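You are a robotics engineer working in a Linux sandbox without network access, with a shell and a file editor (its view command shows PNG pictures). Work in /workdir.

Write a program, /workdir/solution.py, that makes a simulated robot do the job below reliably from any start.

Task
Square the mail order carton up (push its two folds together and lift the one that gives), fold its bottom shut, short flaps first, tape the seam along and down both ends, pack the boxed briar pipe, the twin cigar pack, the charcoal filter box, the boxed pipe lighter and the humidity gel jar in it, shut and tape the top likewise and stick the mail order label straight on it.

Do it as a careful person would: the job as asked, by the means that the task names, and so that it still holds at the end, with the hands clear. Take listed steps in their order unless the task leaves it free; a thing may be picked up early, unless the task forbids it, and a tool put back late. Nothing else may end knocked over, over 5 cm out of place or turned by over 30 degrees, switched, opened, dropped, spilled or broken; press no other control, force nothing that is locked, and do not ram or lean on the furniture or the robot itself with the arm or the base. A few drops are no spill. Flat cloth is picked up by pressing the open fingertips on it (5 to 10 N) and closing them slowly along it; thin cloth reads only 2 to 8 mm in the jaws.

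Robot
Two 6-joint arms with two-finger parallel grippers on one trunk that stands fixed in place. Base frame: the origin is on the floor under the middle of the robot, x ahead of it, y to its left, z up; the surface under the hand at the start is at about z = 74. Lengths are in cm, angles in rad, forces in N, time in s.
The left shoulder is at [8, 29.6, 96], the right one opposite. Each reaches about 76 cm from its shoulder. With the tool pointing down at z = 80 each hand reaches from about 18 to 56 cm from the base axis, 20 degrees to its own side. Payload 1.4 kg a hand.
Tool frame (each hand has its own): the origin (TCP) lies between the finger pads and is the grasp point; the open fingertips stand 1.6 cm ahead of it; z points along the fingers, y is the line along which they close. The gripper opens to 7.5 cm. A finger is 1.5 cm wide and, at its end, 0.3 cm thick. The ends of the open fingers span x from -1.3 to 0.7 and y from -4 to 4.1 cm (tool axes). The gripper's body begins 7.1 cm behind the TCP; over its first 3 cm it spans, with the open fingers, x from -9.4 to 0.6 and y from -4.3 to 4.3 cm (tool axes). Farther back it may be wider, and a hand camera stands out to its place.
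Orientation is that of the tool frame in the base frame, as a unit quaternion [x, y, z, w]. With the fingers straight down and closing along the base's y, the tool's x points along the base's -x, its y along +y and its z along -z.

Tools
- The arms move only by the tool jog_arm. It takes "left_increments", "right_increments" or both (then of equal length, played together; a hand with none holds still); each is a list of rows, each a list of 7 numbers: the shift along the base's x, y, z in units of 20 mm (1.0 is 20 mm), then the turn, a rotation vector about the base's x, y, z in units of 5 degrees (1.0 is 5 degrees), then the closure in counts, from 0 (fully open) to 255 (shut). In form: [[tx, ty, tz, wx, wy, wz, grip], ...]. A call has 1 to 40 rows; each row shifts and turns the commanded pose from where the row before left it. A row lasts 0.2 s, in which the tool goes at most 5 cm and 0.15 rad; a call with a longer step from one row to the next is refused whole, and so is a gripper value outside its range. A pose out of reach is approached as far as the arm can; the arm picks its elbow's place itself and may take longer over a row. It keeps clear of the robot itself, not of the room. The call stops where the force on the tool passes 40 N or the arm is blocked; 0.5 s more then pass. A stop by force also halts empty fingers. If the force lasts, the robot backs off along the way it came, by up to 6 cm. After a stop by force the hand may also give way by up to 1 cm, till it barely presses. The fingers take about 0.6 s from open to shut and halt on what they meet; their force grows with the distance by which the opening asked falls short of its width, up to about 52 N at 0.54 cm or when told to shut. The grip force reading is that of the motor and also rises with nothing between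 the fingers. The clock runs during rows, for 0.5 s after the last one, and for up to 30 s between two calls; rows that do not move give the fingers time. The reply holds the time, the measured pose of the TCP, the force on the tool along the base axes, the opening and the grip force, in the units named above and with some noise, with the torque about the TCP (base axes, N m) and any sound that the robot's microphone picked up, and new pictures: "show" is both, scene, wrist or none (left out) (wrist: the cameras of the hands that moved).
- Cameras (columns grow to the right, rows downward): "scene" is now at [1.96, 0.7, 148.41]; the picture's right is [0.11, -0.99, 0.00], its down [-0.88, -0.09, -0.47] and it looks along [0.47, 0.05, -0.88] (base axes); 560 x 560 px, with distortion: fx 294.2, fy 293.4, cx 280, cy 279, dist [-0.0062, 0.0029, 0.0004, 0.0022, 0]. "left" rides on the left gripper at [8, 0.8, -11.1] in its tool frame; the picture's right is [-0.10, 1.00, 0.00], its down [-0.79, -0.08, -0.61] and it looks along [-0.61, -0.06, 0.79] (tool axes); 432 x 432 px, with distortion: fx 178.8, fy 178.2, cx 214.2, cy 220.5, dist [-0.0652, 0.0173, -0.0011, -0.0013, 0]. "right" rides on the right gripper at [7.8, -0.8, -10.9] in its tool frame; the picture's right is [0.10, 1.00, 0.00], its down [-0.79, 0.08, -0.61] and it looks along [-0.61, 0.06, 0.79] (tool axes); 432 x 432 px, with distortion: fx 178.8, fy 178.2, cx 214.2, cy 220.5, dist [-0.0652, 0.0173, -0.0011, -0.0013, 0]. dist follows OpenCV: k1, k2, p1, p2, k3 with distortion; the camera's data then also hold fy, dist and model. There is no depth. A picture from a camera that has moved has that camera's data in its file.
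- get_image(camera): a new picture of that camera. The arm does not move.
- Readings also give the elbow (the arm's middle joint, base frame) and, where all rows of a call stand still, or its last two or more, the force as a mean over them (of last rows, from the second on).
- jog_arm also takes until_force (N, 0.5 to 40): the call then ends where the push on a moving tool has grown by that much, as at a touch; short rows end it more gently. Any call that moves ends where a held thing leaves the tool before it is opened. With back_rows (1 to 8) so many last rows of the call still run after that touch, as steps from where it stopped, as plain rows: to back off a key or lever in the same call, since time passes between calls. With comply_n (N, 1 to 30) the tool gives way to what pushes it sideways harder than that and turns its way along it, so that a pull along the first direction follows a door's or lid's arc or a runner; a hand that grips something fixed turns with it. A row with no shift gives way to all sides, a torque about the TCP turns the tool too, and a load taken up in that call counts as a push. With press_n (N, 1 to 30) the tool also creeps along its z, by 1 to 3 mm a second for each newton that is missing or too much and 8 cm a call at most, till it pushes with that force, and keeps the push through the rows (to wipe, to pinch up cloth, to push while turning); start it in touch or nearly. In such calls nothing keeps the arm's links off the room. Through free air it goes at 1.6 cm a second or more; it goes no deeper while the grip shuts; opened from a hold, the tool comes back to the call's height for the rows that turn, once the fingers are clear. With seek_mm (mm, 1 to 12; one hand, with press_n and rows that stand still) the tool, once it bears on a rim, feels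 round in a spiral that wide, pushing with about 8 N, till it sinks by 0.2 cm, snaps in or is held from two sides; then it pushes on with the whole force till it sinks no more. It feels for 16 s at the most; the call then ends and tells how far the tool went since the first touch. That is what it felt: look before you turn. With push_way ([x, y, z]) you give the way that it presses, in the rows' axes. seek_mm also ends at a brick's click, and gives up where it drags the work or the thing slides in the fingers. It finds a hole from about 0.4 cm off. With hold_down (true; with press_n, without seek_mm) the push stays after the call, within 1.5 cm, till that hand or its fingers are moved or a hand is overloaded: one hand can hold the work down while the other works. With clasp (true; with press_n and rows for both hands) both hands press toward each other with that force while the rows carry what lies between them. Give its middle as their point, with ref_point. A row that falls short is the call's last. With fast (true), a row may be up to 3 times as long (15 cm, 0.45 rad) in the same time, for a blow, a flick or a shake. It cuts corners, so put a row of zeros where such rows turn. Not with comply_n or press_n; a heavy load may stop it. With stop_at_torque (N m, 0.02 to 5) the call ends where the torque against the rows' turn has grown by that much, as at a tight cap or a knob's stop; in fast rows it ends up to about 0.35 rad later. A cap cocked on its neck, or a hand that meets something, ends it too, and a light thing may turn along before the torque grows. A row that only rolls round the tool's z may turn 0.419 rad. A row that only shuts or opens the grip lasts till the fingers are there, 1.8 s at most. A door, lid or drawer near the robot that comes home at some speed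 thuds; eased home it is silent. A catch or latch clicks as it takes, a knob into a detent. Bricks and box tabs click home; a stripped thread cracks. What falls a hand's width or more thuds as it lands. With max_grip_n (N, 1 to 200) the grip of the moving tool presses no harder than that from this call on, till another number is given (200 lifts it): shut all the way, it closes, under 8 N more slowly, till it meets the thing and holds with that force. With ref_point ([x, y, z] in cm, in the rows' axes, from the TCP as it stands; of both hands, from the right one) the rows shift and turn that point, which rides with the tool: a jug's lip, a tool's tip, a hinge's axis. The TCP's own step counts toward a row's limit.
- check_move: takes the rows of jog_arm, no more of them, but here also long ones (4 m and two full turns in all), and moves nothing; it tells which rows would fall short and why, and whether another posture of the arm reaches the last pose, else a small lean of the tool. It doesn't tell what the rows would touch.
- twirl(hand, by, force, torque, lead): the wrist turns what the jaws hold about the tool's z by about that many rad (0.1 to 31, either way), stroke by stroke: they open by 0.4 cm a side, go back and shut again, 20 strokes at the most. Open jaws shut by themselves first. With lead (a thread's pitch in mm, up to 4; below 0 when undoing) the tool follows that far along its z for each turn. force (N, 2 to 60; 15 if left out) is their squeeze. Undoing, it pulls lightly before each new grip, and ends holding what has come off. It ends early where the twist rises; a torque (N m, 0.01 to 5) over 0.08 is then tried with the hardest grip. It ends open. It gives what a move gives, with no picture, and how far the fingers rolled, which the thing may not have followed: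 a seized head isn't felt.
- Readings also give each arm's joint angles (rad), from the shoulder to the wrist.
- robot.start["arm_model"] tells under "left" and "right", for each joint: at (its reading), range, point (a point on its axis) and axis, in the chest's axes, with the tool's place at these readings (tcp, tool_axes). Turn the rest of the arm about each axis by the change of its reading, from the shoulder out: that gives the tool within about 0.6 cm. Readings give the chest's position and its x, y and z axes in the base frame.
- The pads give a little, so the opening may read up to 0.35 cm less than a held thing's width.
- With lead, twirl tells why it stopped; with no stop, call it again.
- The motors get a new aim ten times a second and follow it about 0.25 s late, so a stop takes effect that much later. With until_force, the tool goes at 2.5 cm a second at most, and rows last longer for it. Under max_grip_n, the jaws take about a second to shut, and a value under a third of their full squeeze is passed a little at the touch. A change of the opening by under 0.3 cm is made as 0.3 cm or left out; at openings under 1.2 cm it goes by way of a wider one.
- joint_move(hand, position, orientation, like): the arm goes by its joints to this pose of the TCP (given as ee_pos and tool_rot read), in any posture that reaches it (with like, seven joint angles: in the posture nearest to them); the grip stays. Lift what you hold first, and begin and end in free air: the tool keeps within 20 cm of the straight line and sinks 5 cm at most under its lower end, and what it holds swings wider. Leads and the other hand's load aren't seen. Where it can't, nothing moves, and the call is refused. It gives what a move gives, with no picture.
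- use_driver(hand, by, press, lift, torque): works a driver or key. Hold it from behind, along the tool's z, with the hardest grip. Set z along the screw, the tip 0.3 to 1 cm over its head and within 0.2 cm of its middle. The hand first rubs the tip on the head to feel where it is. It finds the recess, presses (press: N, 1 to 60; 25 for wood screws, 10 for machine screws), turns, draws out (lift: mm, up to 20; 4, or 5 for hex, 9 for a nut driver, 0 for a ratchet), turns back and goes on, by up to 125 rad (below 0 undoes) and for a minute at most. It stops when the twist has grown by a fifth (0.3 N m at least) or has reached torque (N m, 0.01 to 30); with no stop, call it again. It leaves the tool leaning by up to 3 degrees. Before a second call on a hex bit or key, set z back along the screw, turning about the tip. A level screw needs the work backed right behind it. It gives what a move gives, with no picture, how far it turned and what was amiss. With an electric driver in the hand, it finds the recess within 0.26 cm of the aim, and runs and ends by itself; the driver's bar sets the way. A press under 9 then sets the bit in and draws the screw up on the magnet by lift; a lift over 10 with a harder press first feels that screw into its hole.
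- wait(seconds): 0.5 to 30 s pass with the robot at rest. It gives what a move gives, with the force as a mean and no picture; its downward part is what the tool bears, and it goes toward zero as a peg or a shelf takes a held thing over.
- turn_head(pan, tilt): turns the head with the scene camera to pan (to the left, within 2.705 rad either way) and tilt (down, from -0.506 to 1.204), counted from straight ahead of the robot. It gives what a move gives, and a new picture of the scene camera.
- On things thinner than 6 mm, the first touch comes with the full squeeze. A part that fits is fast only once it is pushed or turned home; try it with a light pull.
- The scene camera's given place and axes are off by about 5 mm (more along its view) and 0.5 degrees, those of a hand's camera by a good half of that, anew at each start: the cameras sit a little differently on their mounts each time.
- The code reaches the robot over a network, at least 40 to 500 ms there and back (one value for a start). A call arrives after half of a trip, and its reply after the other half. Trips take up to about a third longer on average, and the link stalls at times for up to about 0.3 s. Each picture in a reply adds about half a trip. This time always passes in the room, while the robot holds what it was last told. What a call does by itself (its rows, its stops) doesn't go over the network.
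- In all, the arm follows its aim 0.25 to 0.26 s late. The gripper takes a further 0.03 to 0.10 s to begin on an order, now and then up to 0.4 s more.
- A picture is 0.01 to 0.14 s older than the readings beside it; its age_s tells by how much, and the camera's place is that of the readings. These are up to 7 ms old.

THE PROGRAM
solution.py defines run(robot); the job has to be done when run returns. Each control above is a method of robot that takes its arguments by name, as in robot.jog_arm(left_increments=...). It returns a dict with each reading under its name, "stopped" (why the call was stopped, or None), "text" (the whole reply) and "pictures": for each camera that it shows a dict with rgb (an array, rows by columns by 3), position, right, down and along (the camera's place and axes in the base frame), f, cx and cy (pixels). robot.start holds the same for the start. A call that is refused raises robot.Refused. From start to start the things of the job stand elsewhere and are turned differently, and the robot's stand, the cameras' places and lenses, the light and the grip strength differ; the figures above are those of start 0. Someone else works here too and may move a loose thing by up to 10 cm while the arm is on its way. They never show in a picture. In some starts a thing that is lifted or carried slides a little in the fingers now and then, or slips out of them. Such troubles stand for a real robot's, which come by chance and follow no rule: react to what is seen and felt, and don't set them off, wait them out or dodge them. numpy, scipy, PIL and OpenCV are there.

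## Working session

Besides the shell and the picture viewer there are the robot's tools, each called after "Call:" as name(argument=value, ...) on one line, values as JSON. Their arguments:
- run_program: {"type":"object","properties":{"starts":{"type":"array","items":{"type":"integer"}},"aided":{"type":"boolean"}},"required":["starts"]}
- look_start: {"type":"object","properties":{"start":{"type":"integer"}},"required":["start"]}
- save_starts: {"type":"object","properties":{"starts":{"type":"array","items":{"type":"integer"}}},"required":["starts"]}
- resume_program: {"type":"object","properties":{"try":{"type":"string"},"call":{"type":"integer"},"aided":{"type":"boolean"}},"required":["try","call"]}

Start 0 reads:
clock: 0.0
left_ee_pos: [31.52, 23.85, 95.82]
left_tool_rot: [0.0, 1.0, 0.003, 0.0]
left_force: [-1.3, 0.5, 0.1]
left_moment: [-0.01, 0.04, 0.01]
left_grip_width: 7.5
left_grip_force: 0.1
left_joint angles: [0.206, 0.131, 0.0, 1.773, 1.239, 1.576, 0.206]
left_elbow: [11.3, 28.9, 122.2]
right_ee_pos: [25.94, -8.48, 99.78]
right_tool_rot: [-0.003, 1.0, 0.001, 0.001]
right_force: [-0.6, -1.7, -0.1]
right_moment: [0.01, 0.03, 0.0]
right_grip_width: 7.5
right_grip_force: 0.1
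right_joint angles: [0.724, 0.202, 0.0, 1.532, 1.405, 1.571, 0.719]
right_elbow: [11.49, -25.21, 121.9]
chest position: [0.0, 0.01, 95.98]
chest axes: [[1.0, 0.0, 0.0], [0.0, 1.0, 0.0], [0.0, 0.0, 1.0]]
head pan, tilt: [0.106, 1.082]
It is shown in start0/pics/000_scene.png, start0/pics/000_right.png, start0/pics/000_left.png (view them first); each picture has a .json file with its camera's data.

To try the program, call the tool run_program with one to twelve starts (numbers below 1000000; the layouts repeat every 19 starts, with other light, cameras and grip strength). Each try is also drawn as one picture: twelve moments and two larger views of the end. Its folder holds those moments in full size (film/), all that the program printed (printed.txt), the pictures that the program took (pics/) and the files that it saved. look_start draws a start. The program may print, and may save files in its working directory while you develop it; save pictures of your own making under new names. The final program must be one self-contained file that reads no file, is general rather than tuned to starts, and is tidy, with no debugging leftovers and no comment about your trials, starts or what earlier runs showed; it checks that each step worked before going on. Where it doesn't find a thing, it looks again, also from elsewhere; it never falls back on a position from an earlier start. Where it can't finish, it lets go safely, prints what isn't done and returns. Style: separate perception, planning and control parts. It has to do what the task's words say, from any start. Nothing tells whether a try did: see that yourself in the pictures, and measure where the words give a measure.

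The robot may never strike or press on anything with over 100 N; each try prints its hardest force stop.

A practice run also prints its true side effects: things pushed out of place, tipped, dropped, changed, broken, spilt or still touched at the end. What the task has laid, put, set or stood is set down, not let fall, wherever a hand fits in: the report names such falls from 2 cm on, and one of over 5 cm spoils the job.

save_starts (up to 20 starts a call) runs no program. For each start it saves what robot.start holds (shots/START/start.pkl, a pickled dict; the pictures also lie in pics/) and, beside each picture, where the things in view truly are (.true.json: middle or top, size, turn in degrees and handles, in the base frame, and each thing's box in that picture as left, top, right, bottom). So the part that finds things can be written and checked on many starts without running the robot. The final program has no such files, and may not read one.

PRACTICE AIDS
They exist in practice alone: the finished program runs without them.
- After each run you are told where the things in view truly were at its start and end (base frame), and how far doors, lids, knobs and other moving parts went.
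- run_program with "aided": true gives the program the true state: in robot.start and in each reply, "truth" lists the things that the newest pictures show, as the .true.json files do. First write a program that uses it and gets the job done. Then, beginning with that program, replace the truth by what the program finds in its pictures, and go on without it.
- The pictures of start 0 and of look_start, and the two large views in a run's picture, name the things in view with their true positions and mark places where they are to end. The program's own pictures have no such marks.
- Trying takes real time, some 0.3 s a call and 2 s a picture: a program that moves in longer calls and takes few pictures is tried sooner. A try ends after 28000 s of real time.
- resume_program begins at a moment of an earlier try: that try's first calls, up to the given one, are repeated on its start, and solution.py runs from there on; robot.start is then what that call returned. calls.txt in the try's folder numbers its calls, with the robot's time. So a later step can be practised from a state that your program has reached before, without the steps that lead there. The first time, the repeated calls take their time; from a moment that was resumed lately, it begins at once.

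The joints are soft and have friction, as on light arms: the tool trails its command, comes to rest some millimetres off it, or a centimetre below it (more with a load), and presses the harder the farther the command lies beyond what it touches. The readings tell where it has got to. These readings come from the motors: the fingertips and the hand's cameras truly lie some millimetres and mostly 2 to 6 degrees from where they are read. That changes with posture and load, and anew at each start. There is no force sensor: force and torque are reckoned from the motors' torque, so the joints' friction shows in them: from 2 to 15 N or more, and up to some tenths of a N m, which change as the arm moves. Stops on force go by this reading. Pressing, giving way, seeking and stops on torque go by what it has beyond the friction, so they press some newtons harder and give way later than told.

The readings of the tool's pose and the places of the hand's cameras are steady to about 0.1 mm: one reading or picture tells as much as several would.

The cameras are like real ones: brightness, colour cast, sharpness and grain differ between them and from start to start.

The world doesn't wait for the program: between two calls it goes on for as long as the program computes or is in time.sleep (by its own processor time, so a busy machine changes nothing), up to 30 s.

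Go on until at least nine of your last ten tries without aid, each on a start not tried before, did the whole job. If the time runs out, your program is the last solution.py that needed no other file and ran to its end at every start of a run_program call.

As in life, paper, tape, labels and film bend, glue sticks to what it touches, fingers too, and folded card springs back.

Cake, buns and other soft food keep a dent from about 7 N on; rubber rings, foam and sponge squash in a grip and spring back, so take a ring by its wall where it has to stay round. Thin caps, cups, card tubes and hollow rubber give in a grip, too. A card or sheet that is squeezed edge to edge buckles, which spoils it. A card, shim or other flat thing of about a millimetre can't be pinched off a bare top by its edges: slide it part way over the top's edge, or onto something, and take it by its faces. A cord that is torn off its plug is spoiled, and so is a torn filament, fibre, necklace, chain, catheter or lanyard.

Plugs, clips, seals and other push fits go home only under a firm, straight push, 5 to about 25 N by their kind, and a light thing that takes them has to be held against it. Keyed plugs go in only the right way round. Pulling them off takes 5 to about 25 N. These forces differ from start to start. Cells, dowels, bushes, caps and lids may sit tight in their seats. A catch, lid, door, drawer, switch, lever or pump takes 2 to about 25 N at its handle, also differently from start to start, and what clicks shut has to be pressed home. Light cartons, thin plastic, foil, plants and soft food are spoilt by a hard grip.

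```bash
cd /workdir; ls -laR . | head -60; nproc; free -g; python3 -c "import sys; print(sys.version)"; pip list 2>/dev/null | head -80
```

```text
.:
total 16
drwxr-xr-x  4 agent agent 4096 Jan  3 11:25 .
drwxr-xr-x 22 root  root  4096 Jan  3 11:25 ..
drwxr-xr-x  2 agent agent 4096 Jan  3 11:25 pics
drwxr-xr-x  3 agent agent 4096 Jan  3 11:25 start0

./pics:
total 8
drwxr-xr-x 2 agent agent 4096 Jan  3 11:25 .
drwxr-xr-x 4 agent agent 4096 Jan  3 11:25 ..

./start0:
total 12
drwxr-xr-x 3 agent agent 4096 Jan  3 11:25 .
drwxr-xr-x 4 agent agent 4096 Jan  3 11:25 ..
drwxr-xr-x 2 agent agent 4096 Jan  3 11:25 pics

./start0/pics:
total 840
drwxr-xr-x 2 agent agent   4096 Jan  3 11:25 .
drwxr-xr-x 3 agent agent   4096 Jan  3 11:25 ..
-rw-r--r-- 1 agent agent    275 Jan  1  1970 000_left.json
-rw-r--r-- 1 agent agent 248448 Jan  1  1970 000_left.png
-rw-r--r-- 1 agent agent    275 Jan  1  1970 000_right.json
-rw-r--r-- 1 agent agent 220521 Jan  1  1970 000_right.png
-rw-r--r-- 1 agent agent    269 Jan  1  1970 000_scene.json
-rw-r--r-- 1 agent agent 368282 Jan  1  1970 000_scene.png
2
               total        used        free      shared  buff/cache   available
Mem:               3           0           3           0           0           3
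Swap:              0           0           0
3.13.15 (main, Aug  5 2026, 12:25:43) [GCC 15.3.0]
```

View /workdir/start0/pics/000_scene.png

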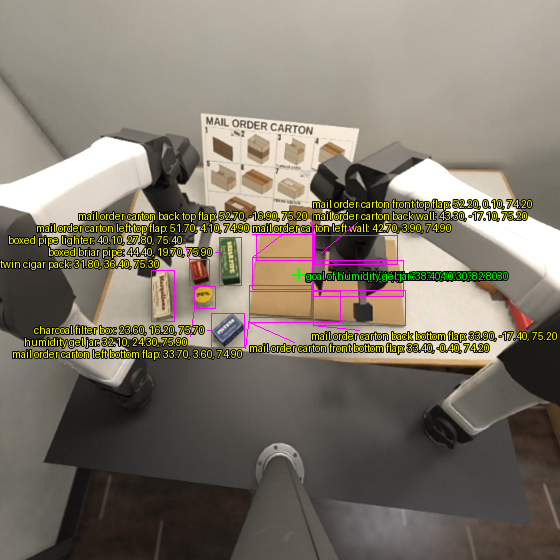

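View /workdir/start0/pics/000_right.png

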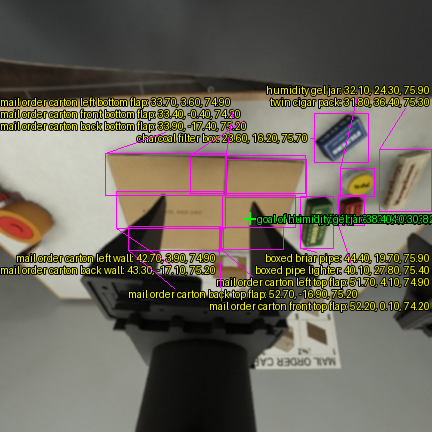

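View /workdir/start0/pics/000_left.png

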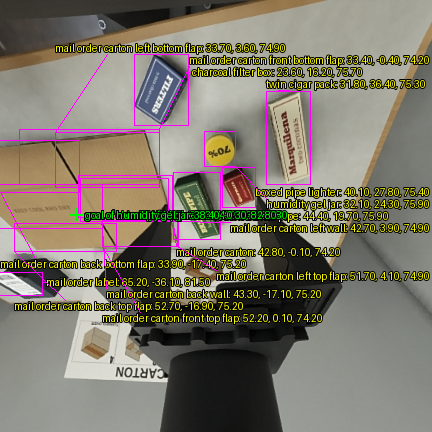

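Call:
save_starts(starts=[0,1,2,3,4,5,6,7,8,9,10,11,12,13,14,15,16,17,18])

```text
shots/0: start.pkl, pics/000_scene.true.json, pics/000_right.true.json, pics/000_left.true.json
shots/1: start.pkl, pics/000_scene.true.json, pics/000_right.true.json, pics/000_left.true.json
shots/2: start.pkl, pics/000_scene.true.json, pics/000_right.true.json, pics/000_left.true.json
shots/3: start.pkl, pics/000_scene.true.json, pics/000_right.true.json, pics/000_left.true.json
shots/4: start.pkl, pics/000_scene.true.json, pics/000_right.true.json, pics/000_left.true.json
shots/5: start.pkl, pics/000_scene.true.json, pics/000_right.true.json, pics/000_left.true.json
shots/6: start.pkl, pics/000_scene.true.json, pics/000_right.true.json, pics/000_left.true.json
shots/7: start.pkl, pics/000_scene.true.json, pics/000_right.true.json, pics/000_left.true.json
shots/8: start.pkl, pics/000_scene.true.json, pics/000_right.true.json, pics/000_left.true.json
shots/9: start.pkl, pics/000_scene.true.json, pics/000_right.true.json, pics/000_left.true.json
shots/10: start.pkl, pics/000_scene.true.json, pics/000_right.true.json, pics/000_left.true.json
shots/11: start.pkl, pics/000_scene.true.json, pics/000_right.true.json, pics/000_left.true.json
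shots/12: start.pkl, pics/000_scene.true.json, pics/000_right.true.json, pics/000_left.true.json
shots/13: start.pkl, pics/000_scene.true.json, pics/000_right.true.json, pics/000_left.true.json
shots/14: start.pkl, pics/000_scene.true.json, pics/000_right.true.json, pics/000_left.true.json
shots/15: start.pkl, pics/000_scene.true.json, pics/000_right.true.json, pics/000_left.true.json
shots/16: start.pkl, pics/000_scene.true.json, pics/000_right.true.json, pics/000_left.true.json
shots/17: start.pkl, pics/000_scene.true.json, pics/000_right.true.json, pics/000_left.true.json
shots/18: start.pkl, pics/000_scene.true.json, pics/000_right.true.json, pics/000_left.true.json
```

```bash
cd /workdir; cat start0/pics/*.json; python3 -c "
import numpy, scipy, PIL, cv2
print(numpy.__version__, scipy.__version__, PIL.__version__, cv2.__version__)"; python3 -c "import mujoco" ; python3 -c "import matplotlib"; which gcc
```

```text
{"position": [23.43, 24.45, 106.89], "right": [0.0997, 0.995, 0.006], "down": [0.7873, -0.0826, 0.6111], "along": [0.6085, -0.0562, -0.7916], "f": 178.8, "cx": 214.2, "cy": 220.5, "fy": 178.2, "dist": [-0.0652, 0.0173, -0.0011, -0.0013, 0], "model": "radial", "age_s": 0.039}{"position": [18.15, -9.25, 110.73], "right": [-0.1005, 0.9949, 0.0021], "down": [0.7859, 0.078, 0.6134], "along": [0.6101, 0.0632, -0.7898], "f": 178.8, "cx": 214.2, "cy": 220.5, "fy": 178.2, "dist": [-0.0652, 0.0173, -0.0011, -0.0013, 0], "model": "radial", "age_s": 0.047}{"position": [1.96, 0.7, 148.41], "right": [0.1068, -0.9943, 0.0], "down": [-0.878, -0.0943, -0.4693], "along": [0.4666, 0.0501, -0.883], "f": 294.2, "cx": 280.0, "cy": 279.0, "fy": 293.4, "dist": [-0.0062, 0.0029, 0.0004, 0.0022, 0], "model": "radial", "age_s": 0.036}2.3.5 1.16.1 12.3.0 4.12.0Traceback (most recent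 call last):
  File "<string>", line 1, in <module>
    import matplotlib
ModuleNotFoundError: No module named 'matplotlib'
which: no gcc in (/usr/local/sbin:/usr/local/bin:/usr/sbin:/usr/bin:/sbin:/bin)
```

```bash
cd /workdir; python3 -c "
import pickle, pprint, numpy as np
s=pickle.load(open('shots/0/start.pkl','rb'))
for k,v in s.items():
    if k=='pictures':
        for c,p in v.items(): print(c,{a:(b.shape if a=='rgb' else b) for a,b in p.items()})
    else: print(k,':',v)
"; cat shots/0/pics/000_scene.true.json; ls shots/0/pics
```

```text
stopped : None
text : clock: 0.0
left_ee_pos: [31.52, 23.85, 95.82]
left_tool_rot: [0.0, 1.0, 0.003, 0.0]
left_force: [-1.3, 0.5, 0.1]
left_moment: [-0.01, 0.04, 0.01]
left_grip_width: 7.5
left_grip_force: 0.1
left_joint angles: [0.206, 0.131, 0.0, 1.773, 1.239, 1.576, 0.206]
left_elbow: [11.3, 28.9, 122.2]
right_ee_pos: [25.94, -8.48, 99.78]
right_tool_rot: [-0.003, 1.0, 0.001, 0.001]
right_force: [-0.6, -1.7, -0.1]
right_moment: [0.01, 0.03, 0.0]
right_grip_width: 7.5
right_grip_force: 0.1
right_joint angles: [0.724, 0.202, 0.0, 1.532, 1.405, 1.571, 0.719]
right_elbow: [11.49, -25.21, 121.9]
chest position: [0.0, 0.01, 95.98]
chest axes: [[1.0, 0.0, 0.0], [0.0, 1.0, 0.0], [0.0, 0.0, 1.0]]
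head pan, tilt: [0.106, 1.082]
clock : 0.0
left_ee_pos : [31.52, 23.85, 95.82]
left_tool_rot : [0.0, 1.0, 0.003, 0.0]
left_force : [-1.3, 0.5, 0.1]
left_moment : [-0.01, 0.04, 0.01]
left_grip_width : 7.5
left_grip_force : 0.1
left_joint angles : [0.206, 0.131, 0.0, 1.773, 1.239, 1.576, 0.206]
left_elbow : [11.3, 28.9, 122.2]
right_ee_pos : [25.94, -8.48, 99.78]
right_tool_rot : [-0.003, 1.0, 0.001, 0.001]
right_force : [-0.6, -1.7, -0.1]
right_moment : [0.01, 0.03, 0.0]
right_grip_width : 7.5
right_grip_force : 0.1
right_joint angles : [0.724, 0.202, 0.0, 1.532, 1.405, 1.571, 0.719]
right_elbow : [11.49, -25.21, 121.9]
chest position : [0.0, 0.01, 95.98]
chest axes : [[1.0, 0.0, 0.0], [0.0, 1.0, 0.0], [0.0, 0.0, 1.0]]
head pan, tilt : [0.106, 1.082]
scene {'position': array([  1.96,   0.7 , 148.41]), 'right': array([ 0.1068, -0.9943,  0.    ]), 'down': array([-0.878 , -0.0943, -0.4693]), 'along': array([ 0.4666,  0.0501, -0.883 ]), 'f': 294.2, 'cx': 280.0, 'cy': 279.0, 'fy': 293.4, 'dist': array([-0.0062,  0.0029,  0.0004,  0.0022,  0.    ]), 'model': 'radial', 'age_s': 0.036, 'rgb': (560, 560, 3)}
right {'position': array([ 18.15,  -9.25, 110.73]), 'right': array([-0.1005,  0.9949,  0.0021]), 'down': array([0.7859, 0.078 , 0.6134]), 'along': array([ 0.6101,  0.0632, -0.7898]), 'f': 178.8, 'cx': 214.2, 'cy': 220.5, 'fy': 178.2, 'dist': array([-0.0652,  0.0173, -0.0011, -0.0013,  0.    ]), 'model': 'radial', 'age_s': 0.047, 'rgb': (432, 432, 3)}
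left {'position': array([ 23.43,  24.45, 106.89]), 'right': array([0.0997, 0.995 , 0.006 ]), 'down': array([ 0.7873, -0.0826,  0.6111]), 'along': array([ 0.6085, -0.0562, -0.7916]), 'f': 178.8, 'cx': 214.2, 'cy': 220.5, 'fy': 178.2, 'dist': array([-0.0652,  0.0173, -0.0011, -0.0013,  0.    ]), 'model': 'radial', 'age_s': 0.039, 'rgb': (432, 432, 3)}
arm_model : {'left': {'at': [0.20595, 0.1302, 0.0, 1.77343, 1.23849, 1.57621, 0.20612], 'range': [[-2.58309, 3.01942], [-1.53589, 2.05949], [0.0, 0.0], [0.03491, 3.05433], [-1.53589, 1.53589], [0.03491, 3.10669], [-2.05949, 2.05949]], 'point': [[6.0, 30.0, -4.09], [7.96, 29.59, 0.0], [7.96, 29.59, 0.0], [11.31, 28.89, 26.18], [35.9, 23.75, 23.84], [39.76, 22.95, 16.44], [35.9, 23.77, 12.91]], 'axis': [[0.0, 0.0, -1.0], [0.2045, 0.9789, 0.0], [0.0, 0.0, 0.0], [0.2045, 0.9789, 0.0], [0.2045, 0.9789, 0.0], [0.9789, -0.2045, -0.0006], [-0.0005, -0.0054, 1.0]], 'slides': [False, False, False, False, False, False, False], 'tcp': [31.5, 23.84, -0.19], 'tool_axes': [[-1.0, -0.0003, -0.0005], [-0.0003, 1.0, 0.0054], [0.0005, 0.0054, -1.0]]}, 'right': {'at': [0.72484, 0.20176, 0.0, 1.5317, 1.40551, 1.57149, 0.71942], 'range': [[-2.58309, 3.01942], [-1.53589, 2.05949], [0.0, 0.0], [0.03491, 3.05433], [-1.53589, 1.53589], [0.03491, 3.10669], [-2.05949, 2.05949]], 'point': [[6.0, -30.0, -4.09], [7.5, -28.67, 0.0], [7.5, -28.67, 0.0], [11.46, -25.17, 25.86], [30.28, -8.49, 27.82], [33.26, -5.86, 20.43], [30.31, -8.48, 16.89]], 'axis': [[0.0, 0.0, 1.0], [-0.663, 0.7486, 0.0], [0.0, 0.0, 0.0], [-0.663, 0.7486, 0.0], [-0.663, 0.7486, 0.0], [-0.7486, -0.663, -0.0026], [0.0024, 0.0012, -1.0]], 'slides': [False, False, False, False, False, False, False], 'tcp': [25.94, -8.48, 3.78], 'tool_axes': [[-1.0, -0.0053, -0.0024], [-0.0053, 1.0, 0.0012],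 [0.0024, 0.0012, -1.0]]}}
{"time_s": 0.0, "things": [{"name": "mail order carton", "centre": [42.8, -0.1, 74.2], "size": [25.0, 10.1, 0.4], "yaw": -88.0, "tilt": 0, "foot_top_z": [74.0, 74.3]}, {"name": "boxed briar pipe", "centre": [44.4, 19.7, 75.9], "size": [14.0, 4.8, 3.8], "yaw": -165.0, "tilt": 0, "foot_top_z": [74.0, 77.8], "box": [219, 237, 241, 285]}, {"name": "mail order carton inside", "top": [38.4, -0.3, 82.8], "size": [23.8, 15.8], "yaw": -88.0}, {"name": "twin cigar pack", "centre": [31.8, 36.4, 75.3], "size": [14.0, 4.4, 2.6], "yaw": -160.0, "tilt": 0, "foot_top_z": [74.0, 76.6], "box": [151, 270, 174, 321]}, {"name": "charcoal filter box", "centre": [23.6, 16.2, 75.7], "size": [7.0, 4.5, 3.5], "yaw": -39.0, "tilt": 0, "foot_top_z": [74.0, 77.5], "box": [211, 313, 244, 347]}, {"name": "boxed pipe lighter", "centre": [40.1, 27.8, 75.4], "size": [6.5, 4.2, 2.8], "yaw": -156.0, "tilt": 0, "foot_top_z": [74.0, 76.8], "box": [189, 259, 209, 285]}, {"name": "humidity gel jar", "centre": [32.1, 24.3, 75.9], "size": [4.9, 4.9, 3.9], "yaw": -75.0, "tilt": 0, "foot_top_z": [74.0, 77.9], "box": [194, 286, 215, 308]}, {"name": "mail order label", "centre": [65.2, -36.1, 81.5], "size": [7.6, 11.4, 0.0], "yaw": -83.0, "tilt": 0, "foot_top_z": [81.4, 81.6]}, {"name": "mail order carton back bottom flap", "centre": [33.9, -17.4, 75.2], "handles": [[30.5, -21.5, 75.2]], "moves": "turns", "axis": [0.03, -1.0, 0.0], "pivot": [38.2, -17.3, 75.2], "now": 0.0, "shut_open": [90.0, 0.0], "box": [313, 290, 405, 325]}, {"name": "mail order carton front bottom flap", "centre": [33.4, -0.4, 74.2], "handles": [[29.8, 3.6, 74.2]], "moves": "turns", "axis": [-0.03, 1.0, 0.0], "pivot": [37.8, -0.3, 74.2], "now": 0.0, "shut_open": [90.0, 0.0], "box": [249, 291, 340, 322]}, {"name": "mail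 order carton left bottom flap", "centre": [33.7, 3.6, 74.9], "handles": [[30.3, 0.8, 75.0]], "moves": "turns", "axis": [0.03, -1.0, 0.03], "pivot": [38.0, 3.7, 74.9], "now": 0.0, "shut_open": [90.0, 0.0], "box": [249, 285, 311, 317]}, {"name": "mail order carton left wall", "centre": [42.7, 3.9, 74.9], "moves": "turns", "axis": [-1.0, -0.03, 0.0], "pivot": [42.9, -4.6, 75.0], "now": 2.0, "shut_open": [90.0, 0.0], "box": [252, 257, 313, 289]}, {"name": "mail order carton back wall", "centre": [43.3, -17.1, 75.2], "moves": "turns", "axis": [-1.0, -0.03, 0.0], "pivot": [43.6, -29.6, 75.0], "now": 178.0, "shut_open": [90.0, 0.0], "box": [312, 260, 403, 296]}, {"name": "mail order carton left top flap", "centre": [51.7, 4.1, 74.9], "handles": [[55.2, 4.2, 74.9]], "moves": "turns", "axis": [-0.03, 1.0, -0.03], "pivot": [47.4, 4.0, 74.9], "now": 0.0, "shut_open": [90.0, 0.0], "box": [256, 234, 313, 260]}, {"name": "mail order carton back top flap", "centre": [52.7, -16.9, 75.2], "handles": [[56.1, -16.8, 75.2]], "moves": "turns", "axis": [-0.03, 1.0, 0.0], "pivot": [48.3, -17.0, 75.2], "now": 0.0, "shut_open": [90.0, 0.0], "box": [314, 235, 397, 264]}, {"name": "mail order carton front top flap", "centre": [52.2, 0.1, 74.2], "handles": [[55.7, 0.2, 74.2]], "moves": "turns", "axis": [0.03, -1.0, 0.0], "pivot": [47.9, 0.0, 74.2], "now": 0.0, "shut_open": [90.0, 0.0], "box": [312, 237, 314, 260]}]}000_left.json
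000_left.png
000_left.true.json
000_right.json
000_right.png
000_right.true.json
000_scene.json
000_scene.png
000_scene.true.json
```

```bash
cd /workdir; mkdir -p v; python3 -c "
from PIL import Image
ims=[Image.open(f'shots/{i}/pics/000_scene.png').crop((80,80,560,400)) for i in range(19)]
W=Image.new('RGB',(480*4,320*3))
for i in range(12): W.paste(ims[i],(480*(i%4),320*(i//4)))
W.save('v/a.png')
im=Image.open('shots/0/pics/000_scene.png').crop((130,90,430,370)).resize((1200,1120),Image.LANCZOS); im.save('v/b.png')
"
```

```text
(no output)
```

View /workdir/v/a.png

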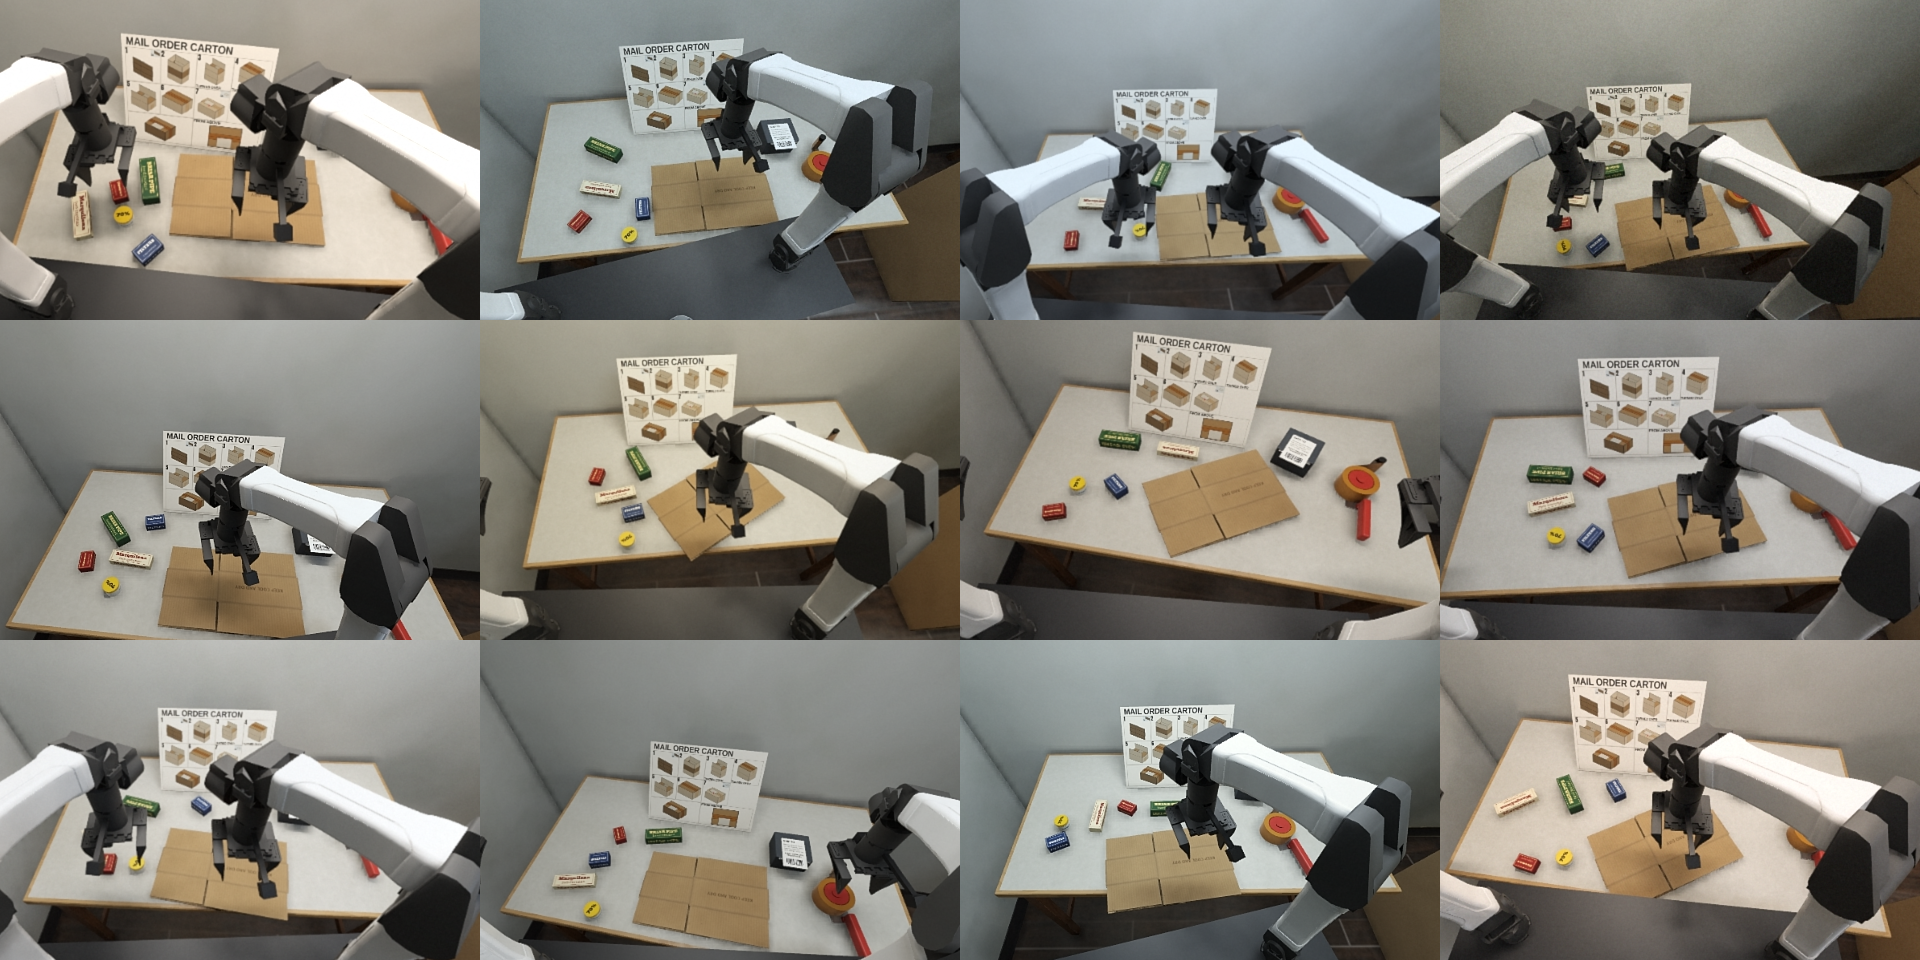

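View /workdir/v/b.png

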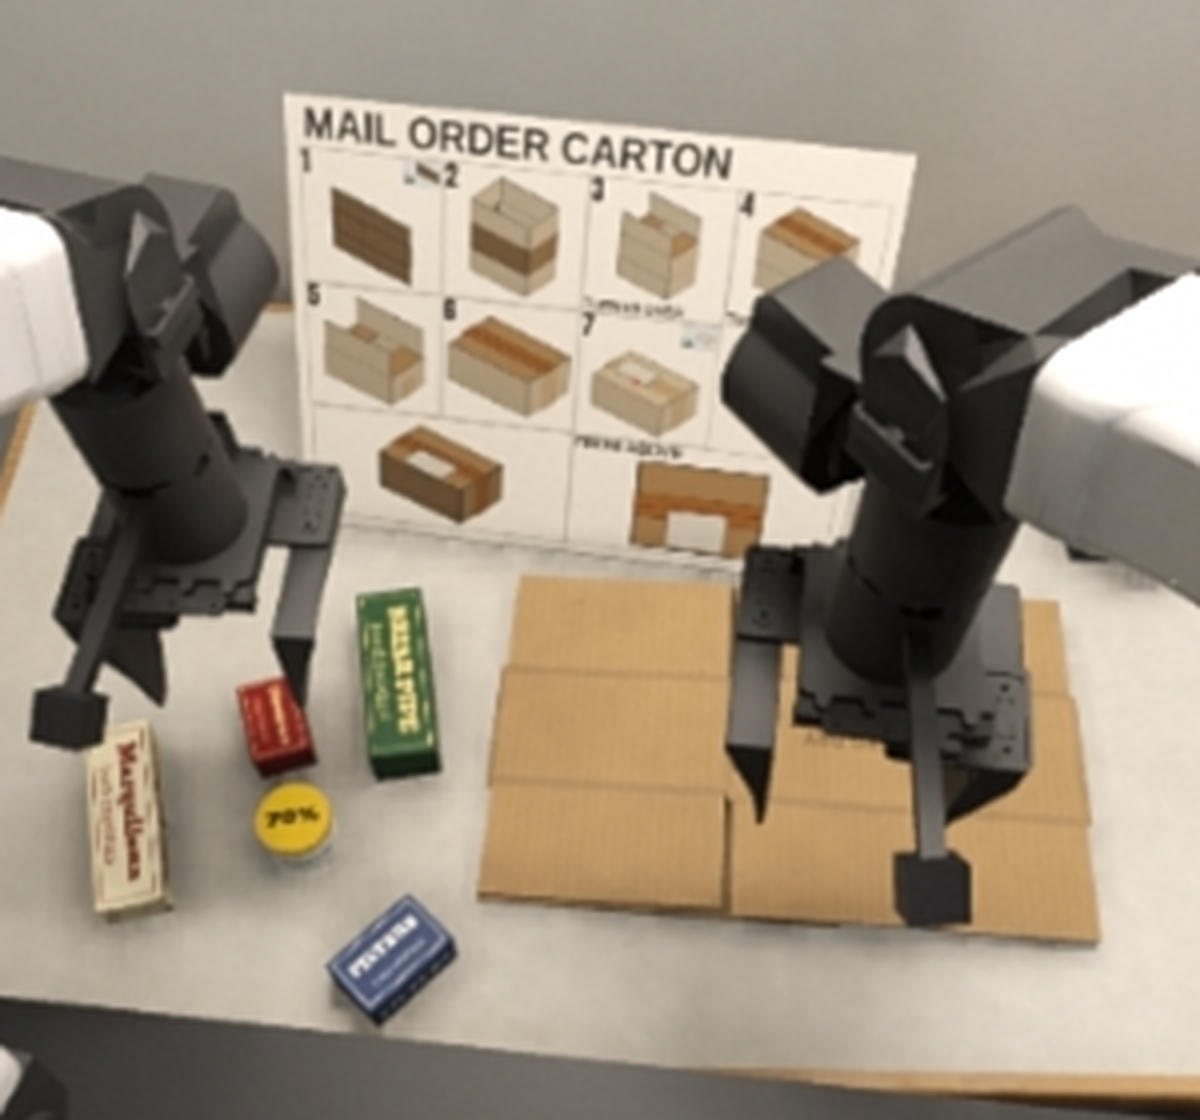

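```bash
cd /workdir; python3 -c "
import json
names=set()
for i in range(19):
    T={}
    for c in ['scene','left','right']:
        for t in json.load(open(f'shots/{i}/pics/000_{c}.true.json'))['things']:
            T.setdefault(t['name'],t)
    print('---',i)
    for n,t in T.items():
        names.add(n)
        if 'flap' in n or 'wall' in n: continue
        print('  ',n,t.get('centre',t.get('top')),t.get('size'),t.get('yaw'),{k:v for k,v in t.items() if k not in('name','centre','top','size','yaw','box','tilt','foot_top_z')})
print(names)
"
```

```text
--- 0
   mail order carton [42.8, -0.1, 74.2] [25.0, 10.1, 0.4] -88.0 {}
   boxed briar pipe [44.4, 19.7, 75.9] [14.0, 4.8, 3.8] -165.0 {}
   mail order carton inside [38.4, -0.3, 82.8] [23.8, 15.8] -88.0 {}
   twin cigar pack [31.8, 36.4, 75.3] [14.0, 4.4, 2.6] -160.0 {}
   charcoal filter box [23.6, 16.2, 75.7] [7.0, 4.5, 3.5] -39.0 {}
   boxed pipe lighter [40.1, 27.8, 75.4] [6.5, 4.2, 2.8] -156.0 {}
   humidity gel jar [32.1, 24.3, 75.9] [4.9, 4.9, 3.9] -75.0 {}
   mail order label [65.2, -36.1, 81.5] [7.6, 11.4, 0.0] -83.0 {}
--- 1
   mail order carton [35.7, -12.4, 74.2] [25.0, 10.1, 0.4] -98.0 {}
   boxed briar pipe [61.5, 14.1, 75.9] [14.0, 4.8, 3.8] -130.0 {}
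   mail order carton inside [31.3, -11.8, 82.8] [23.8, 15.8] -98.0 {}
   twin cigar pack [44.8, 16.9, 75.3] [14.0, 4.4, 2.6] 67.0 {}
   charcoal filter box [33.7, 3.7, 75.7] [7.0, 4.5, 3.5] -7.0 {}
   boxed pipe lighter [34.4, 25.0, 75.4] [6.5, 4.2, 2.8] -48.0 {}
   humidity gel jar [25.3, 9.3, 75.9] [4.9, 4.9, 3.9] -55.0 {}
   mail order label [47.4, -50.9, 81.5] [7.6, 11.4, 0.0] -98.0 {}
--- 2
   mail order carton [47.9, -8.3, 74.2] [25.0, 10.1, 0.4] -83.0 {}
   boxed briar pipe [69.9, 3.8, 75.9] [14.0, 4.8, 3.8] -16.0 {}
   mail order carton inside [43.5, -8.9, 82.8] [23.8, 15.8] -83.0 {}
   twin cigar pack [54.0, 27.5, 75.3] [14.0, 4.4, 2.6] -89.0 {}
   charcoal filter box [52.2, 12.1, 75.7] [7.0, 4.5, 3.5] -156.0 {}
   boxed pipe lighter [38.0, 33.1, 75.4] [6.5, 4.2, 2.8] -171.0 {}
   humidity gel jar [42.4, 9.7, 75.9] [4.9, 4.9, 3.9] 122.0 {}
   mail order label [70.1, -32.8, 81.5] [7.6, 11.4, 0.0] -85.0 {}
--- 3
   mail order carton [35.8, -1.9, 74.2] [25.0, 10.1, 0.4] -74.0 {}
   boxed briar pipe [60.2, 18.3, 75.9] [14.0, 4.8, 3.8] -73.0 {}
   mail order carton inside [31.5, -3.1, 82.8] [23.8, 15.8] -74.0 {}
   twin cigar pack [45.4, 31.7, 75.3] [14.0, 4.4, 2.6] -93.0 {}
   charcoal filter box [27.0, 17.0, 75.7] [7.0, 4.5, 3.5] -42.0 {}
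   boxed pipe lighter [34.5, 32.0, 75.4] [6.5, 4.2, 2.8] -76.0 {}
   humidity gel jar [25.4, 28.4, 75.9] [4.9, 4.9, 3.9] 32.0 {}
   mail order label [70.6, -31.0, 81.5] [7.6, 11.4, 0.0] -67.0 {}
--- 4
   mail order carton [36.9, -7.0, 74.2] [25.0, 10.1, 0.4] -103.0 {}
   boxed briar pipe [62.3, 22.0, 75.9] [14.0, 4.8, 3.8] -152.0 {}
   mail order carton inside [32.6, -6.0, 82.8] [23.8, 15.8] -103.0 {}
   twin cigar pack [48.9, 15.9, 75.3] [14.0, 4.4, 2.6] -107.0 {}
   charcoal filter box [63.4, 7.5, 75.7] [7.0, 4.5, 3.5] -89.0 {}
   boxed pipe lighter [50.1, 30.6, 75.4] [6.5, 4.2, 2.8] 0.0 {}
   humidity gel jar [39.5, 21.4, 75.9] [4.9, 4.9, 3.9] 48.0 {}
   mail order label [45.2, -46.4, 81.5] [7.6, 11.4, 0.0] -103.0 {}
--- 5
   mail order carton [45.3, -7.8, 74.2] [25.0, 10.1, 0.4] -57.0 {}
   boxed briar pipe [66.0, 13.5, 75.9] [14.0, 4.8, 3.8] 26.0 {}
   mail order carton inside [41.6, -10.2, 82.8] [23.8, 15.8] -57.0 {}
   twin cigar pack [51.7, 20.7, 75.3] [14.0, 4.4, 2.6] -76.0 {}
   charcoal filter box [44.1, 13.9, 75.7] [7.0, 4.5, 3.5] -75.0 {}
   boxed pipe lighter [60.3, 28.6, 75.4] [6.5, 4.2, 2.8] -11.0 {}
   humidity gel jar [33.8, 15.0, 75.9] [4.9, 4.9, 3.9] 126.0 {}
   mail order label [74.2, -41.8, 81.5] [7.6, 11.4, 0.0] -95.0 {}
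--- 6
   mail order carton [47.5, -6.1, 74.2] [25.0, 10.1, 0.4] -66.0 {}
   boxed briar pipe [71.6, 19.8, 75.9] [14.0, 4.8, 3.8] 85.0 {}
   mail order carton inside [43.4, -7.9, 82.8] [23.8, 15.8] -66.0 {}
   twin cigar pack [68.7, -0.6, 75.3] [14.0, 4.4, 2.6] 82.0 {}
   charcoal filter box [52.1, 18.3, 75.7] [7.0, 4.5, 3.5] -137.0 {}
   boxed pipe lighter [41.7, 35.7, 75.4] [6.5, 4.2, 2.8] 104.0 {}
   humidity gel jar [51.3, 30.2, 75.9] [4.9, 4.9, 3.9] -9.0 {}
   mail order label [66.1, -38.1, 81.5] [7.6, 11.4, 0.0] -120.0 {}
   red tape gun [54.0, -56.3, 76.9] [30.7, 12.5, 5.8] -16.0 {'handles': [[44.6, -55.4, 76.9]]}
--- 7
   mail order carton [43.3, -2.9, 74.2] [25.0, 10.1, 0.4] -72.0 {}
   boxed briar pipe [60.4, 32.0, 75.9] [14.0, 4.8, 3.8] 88.0 {}
   mail order carton inside [39.0, -4.2, 82.8] [23.8, 15.8] -72.0 {}
   twin cigar pack [49.2, 29.6, 75.3] [14.0, 4.4, 2.6] -72.0 {}
   charcoal filter box [37.8, 15.9, 75.7] [7.0, 4.5, 3.5] -33.0 {}
   boxed pipe lighter [60.4, 17.6, 75.4] [6.5, 4.2, 2.8] 57.0 {}
   humidity gel jar [37.4, 25.6, 75.9] [4.9, 4.9, 3.9] 74.0 {}
   mail order label [68.3, -33.8, 81.5] [7.6, 11.4, 0.0] -103.0 {}
--- 8
   boxed briar pipe [67.5, 20.6, 75.9] [14.0, 4.8, 3.8] 70.0 {}
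   mail order carton inside [37.9, 0.8, 82.8] [23.8, 15.8] -102.0 {}
   twin cigar pack [57.3, 33.3, 75.3] [14.0, 4.4, 2.6] -64.0 {}
   charcoal filter box [67.0, -2.5, 75.7] [7.0, 4.5, 3.5] -136.0 {}
   boxed pipe lighter [43.1, 29.0, 75.4] [6.5, 4.2, 2.8] -3.0 {}
   humidity gel jar [42.1, 19.1, 75.9] [4.9, 4.9, 3.9] 162.0 {}
   mail order label [60.5, -36.8, 81.5] [7.6, 11.4, 0.0] -101.0 {}
--- 9
   mail order carton [37.0, 3.4, 74.2] [25.0, 10.1, 0.4] -98.0 {}
   boxed briar pipe [58.5, 10.2, 75.9] [14.0, 4.8, 3.8] -84.0 {}
   mail order carton inside [32.6, 4.0, 82.8] [23.8, 15.8] -98.0 {}
   twin cigar pack [38.0, 39.1, 75.3] [14.0, 4.4, 2.6] -84.0 {}
   charcoal filter box [46.7, 32.5, 75.7] [7.0, 4.5, 3.5] 101.0 {}
   boxed pipe lighter [58.4, 27.5, 75.4] [6.5, 4.2, 2.8] 21.0 {}
   humidity gel jar [27.9, 29.9, 75.9] [4.9, 4.9, 3.9] -30.0 {}
   mail order label [48.9, -35.1, 81.5] [7.6, 11.4, 0.0] -98.0 {}
   red tape gun [32.0, -47.0, 76.9] [30.7, 12.5, 5.8] 2.0 {'handles': [[22.7, -49.1, 76.9]]}
   label feeder [51.5, -35.4, 77.7] [12.0, 11.8, 7.5] -98.0 {}
--- 10
   mail order carton [40.7, -4.7, 74.2] [25.0, 10.1, 0.4] -95.0 {}
   boxed briar pipe [62.9, -18.9, 75.9] [14.0, 4.8, 3.8] -102.0 {}
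   mail order carton inside [36.2, -4.3, 82.8] [23.8, 15.8] -95.0 {}
   twin cigar pack [66.2, 7.6, 75.3] [14.0, 4.4, 2.6] 164.0 {}
   charcoal filter box [57.0, 22.9, 75.7] [7.0, 4.5, 3.5] 102.0 {}
   boxed pipe lighter [67.3, -3.5, 75.4] [6.5, 4.2, 2.8] -131.0 {}
   humidity gel jar [65.0, 21.0, 75.9] [4.9, 4.9, 3.9] -21.0 {}
   mail order label [63.2, -53.0, 81.5] [7.6, 11.4, 0.0] -111.0 {}
--- 11
   mail order carton [31.1, 4.1, 74.2] [25.0, 10.1, 0.4] -59.0 {}
   boxed briar pipe [51.5, 30.1, 75.9] [14.0, 4.8, 3.8] 31.0 {}
   mail order carton inside [27.3, 1.9, 82.8] [23.8, 15.8] -59.0 {}
   twin cigar pack [46.7, 47.7, 75.3] [14.0, 4.4, 2.6] 126.0 {}
   charcoal filter box [54.7, 14.5, 75.7] [7.0, 4.5, 3.5] -146.0 {}
   boxed pipe lighter [25.2, 37.6, 75.4] [6.5, 4.2, 2.8] 78.0 {}
   humidity gel jar [27.8, 26.1, 75.9] [4.9, 4.9, 3.9] -18.0 {}
   mail order label [60.1, -30.4, 81.5] [7.6, 11.4, 0.0] -112.0 {}
--- 12
   mail order carton [34.0, -8.7, 74.2] [25.0, 10.1, 0.4] -100.0 {}
   boxed briar pipe [57.9, 16.9, 75.9] [14.0, 4.8, 3.8] 105.0 {}
   mail order carton inside [29.6, -8.0, 82.8] [23.8, 15.8] -100.0 {}
   twin cigar pack [44.7, 14.8, 75.3] [14.0, 4.4, 2.6] -104.0 {}
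   charcoal filter box [33.4, 10.9, 75.7] [7.0, 4.5, 3.5] 151.0 {}
   boxed pipe lighter [59.3, 3.3, 75.4] [6.5, 4.2, 2.8] -159.0 {}
   humidity gel jar [29.4, 21.6, 75.9] [4.9, 4.9, 3.9] -65.0 {}
   mail order label [44.4, -47.6, 81.5] [7.6, 11.4, 0.0] -100.0 {}
--- 13
   mail order carton [42.6, 4.1, 74.2] [25.0, 10.1, 0.4] -101.0 {}
   boxed briar pipe [51.7, 35.2, 75.9] [14.0, 4.8, 3.8] -85.0 {}
   mail order carton inside [38.3, 5.0, 82.8] [23.8, 15.8] -101.0 {}
   twin cigar pack [43.8, 31.0, 75.3] [14.0, 4.4, 2.6] -93.0 {}
   charcoal filter box [35.2, 28.3, 75.7] [7.0, 4.5, 3.5] -115.0 {}
   boxed pipe lighter [30.2, 41.8, 75.4] [6.5, 4.2, 2.8] 45.0 {}
   humidity gel jar [25.6, 32.8, 75.9] [4.9, 4.9, 3.9] -81.0 {}
   mail order label [68.4, -28.1, 81.5] [7.6, 11.4, 0.0] -104.0 {}
--- 14
   mail order carton [47.5, 2.0, 74.2] [25.0, 10.1, 0.4] -93.0 {}
   boxed briar pipe [68.4, 19.7, 75.9] [14.0, 4.8, 3.8] -28.0 {}
   mail order carton inside [43.1, 2.2, 82.8] [23.8, 15.8] -93.0 {}
   twin cigar pack [59.0, 34.3, 75.3] [14.0, 4.4, 2.6] 73.0 {}
   charcoal filter box [49.0, 43.2, 75.7] [7.0, 4.5, 3.5] -147.0 {}
   boxed pipe lighter [45.7, 21.8, 75.4] [6.5, 4.2, 2.8] -101.0 {}
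   humidity gel jar [34.9, 23.8, 75.9] [4.9, 4.9, 3.9] 72.0 {}
   mail order label [62.4, -35.5, 81.5] [7.6, 11.4, 0.0] -93.0 {}
--- 15
   mail order carton [44.0, -17.1, 74.2] [25.0, 10.1, 0.4] -97.0 {}
   boxed briar pipe [65.8, 3.0, 75.9] [14.0, 4.8, 3.8] 126.0 {}
   mail order carton inside [39.6, -16.6, 82.8] [23.8, 15.8] -97.0 {}
   twin cigar pack [42.6, 4.9, 75.3] [14.0, 4.4, 2.6] 126.0 {}
   charcoal filter box [47.6, 18.2, 75.7] [7.0, 4.5, 3.5] -102.0 {}
   boxed pipe lighter [51.9, 27.2, 75.4] [6.5, 4.2, 2.8] 63.0 {}
   humidity gel jar [62.7, 22.4, 75.9] [4.9, 4.9, 3.9] 127.0 {}
   mail order label [68.0, -50.2, 81.5] [7.6, 11.4, 0.0] -114.0 {}
--- 16
   boxed briar pipe [65.8, 5.6, 75.9] [14.0, 4.8, 3.8] 116.0 {}
   mail order carton inside [36.0, -12.1, 82.8] [23.8, 15.8] -102.0 {}
   twin cigar pack [48.3, 4.9, 75.3] [14.0, 4.4, 2.6] 176.0 {}
   charcoal filter box [61.5, -6.4, 75.7] [7.0, 4.5, 3.5] -61.0 {}
   boxed pipe lighter [54.2, 21.8, 75.4] [6.5, 4.2, 2.8] 12.0 {}
   humidity gel jar [30.5, 13.1, 75.9] [4.9, 4.9, 3.9] -5.0 {}
   mail order label [49.1, -52.4, 81.5] [7.6, 11.4, 0.0] -102.0 {}
   label feeder [51.6, -52.9, 77.7] [12.0, 11.8, 7.5] -102.0 {}
--- 17
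   boxed briar pipe [43.2, -30.4, 75.9] [14.0, 4.8, 3.8] -130.0 {}
   mail order carton inside [21.7, -16.9, 82.8] [23.8, 15.8] -122.0 {}
   twin cigar pack [50.5, -4.4, 75.3] [14.0, 4.4, 2.6] -139.0 {}
   charcoal filter box [42.5, 3.3, 75.7] [7.0, 4.5, 3.5] 90.0 {}
   boxed pipe lighter [31.0, 13.5, 75.4] [6.5, 4.2, 2.8] -137.0 {}
   humidity gel jar [41.9, 16.0, 75.9] [4.9, 4.9, 3.9] 11.0 {}
   mail order label [20.4, -59.2, 81.5] [7.6, 11.4, 0.0] -122.0 {}
   label feeder [22.6, -60.6, 77.7] [12.0, 11.8, 7.5] -122.0 {}
--- 18
   mail order carton [38.4, -10.3, 74.2] [25.0, 10.1, 0.4] -80.0 {}
   boxed briar pipe [45.8, 10.4, 75.9] [14.0, 4.8, 3.8] -172.0 {}
   mail order carton inside [34.0, -11.1, 82.8] [23.8, 15.8] -80.0 {}
   twin cigar pack [52.7, 26.2, 75.3] [14.0, 4.4, 2.6] -56.0 {}
   charcoal filter box [63.5, 8.4, 75.7] [7.0, 4.5, 3.5] -64.0 {}
   boxed pipe lighter [29.7, 24.9, 75.4] [6.5, 4.2, 2.8] -89.0 {}
   humidity gel jar [30.0, 9.6, 75.9] [4.9, 4.9, 3.9] 98.0 {}
   mail order label [62.6, -40.3, 81.5] [7.6, 11.4, 0.0] -115.0 {}
{'mail order carton left top flap', 'mail order carton back wall', 'mail order carton left wall', 'label feeder', 'mail order carton front bottom flap', 'mail order label', 'mail order carton left bottom flap', 'mail order carton right wall', 'mail order carton back top flap', 'mail order carton back bottom flap', 'twin cigar pack', 'humidity gel jar', 'mail order carton front top flap', 'mail order carton inside', 'charcoal filter box', 'boxed briar pipe', 'red tape gun', 'mail order carton right bottom flap', 'mail order carton', 'boxed pipe lighter'}
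```

Call:
look_start(start=6)

```text
clock: 0.0
left_ee_pos: [26.15, 46.79, 100.13]
left_tool_rot: [-0.001, 1.0, 0.003, 0.003]
left_force: [0.8, 0.1, 0.2]
left_moment: [0.02, -0.02, 0.0]
left_grip_width: 7.51
left_grip_force: 0.1
left_joint angles: [-0.6, 0.093, 0.0, 1.644, 1.398, 1.573, -0.597]
left_elbow: [9.69, 32.5, 122.3]
right_ee_pos: [26.51, -45.82, 101.52]
right_tool_rot: [0.003, 1.0, -0.007, -0.001]
right_force: [0.3, 0.5, 0.3]
right_moment: [-0.03, 0.02, 0.04]
right_grip_width: 7.51
right_grip_force: 0.0
right_joint angles: [-0.559, 0.089, 0.0, 1.592, 1.454, 1.583, -0.553]
right_elbow: [9.71, -32.3, 122.3]
chest position: [0.0, 0.0, 95.98]
chest axes: [[1.0, -0.0005, 0.0], [0.0005, 1.0, 0.0], [0.0, 0.0, 1.0]]
head pan, tilt: [0.072, 1.073]
pictures: runs/002_start6/pics/000_scene.png, runs/002_start6/pics/000_right.png, runs/002_start6/pics/000_left.png
```

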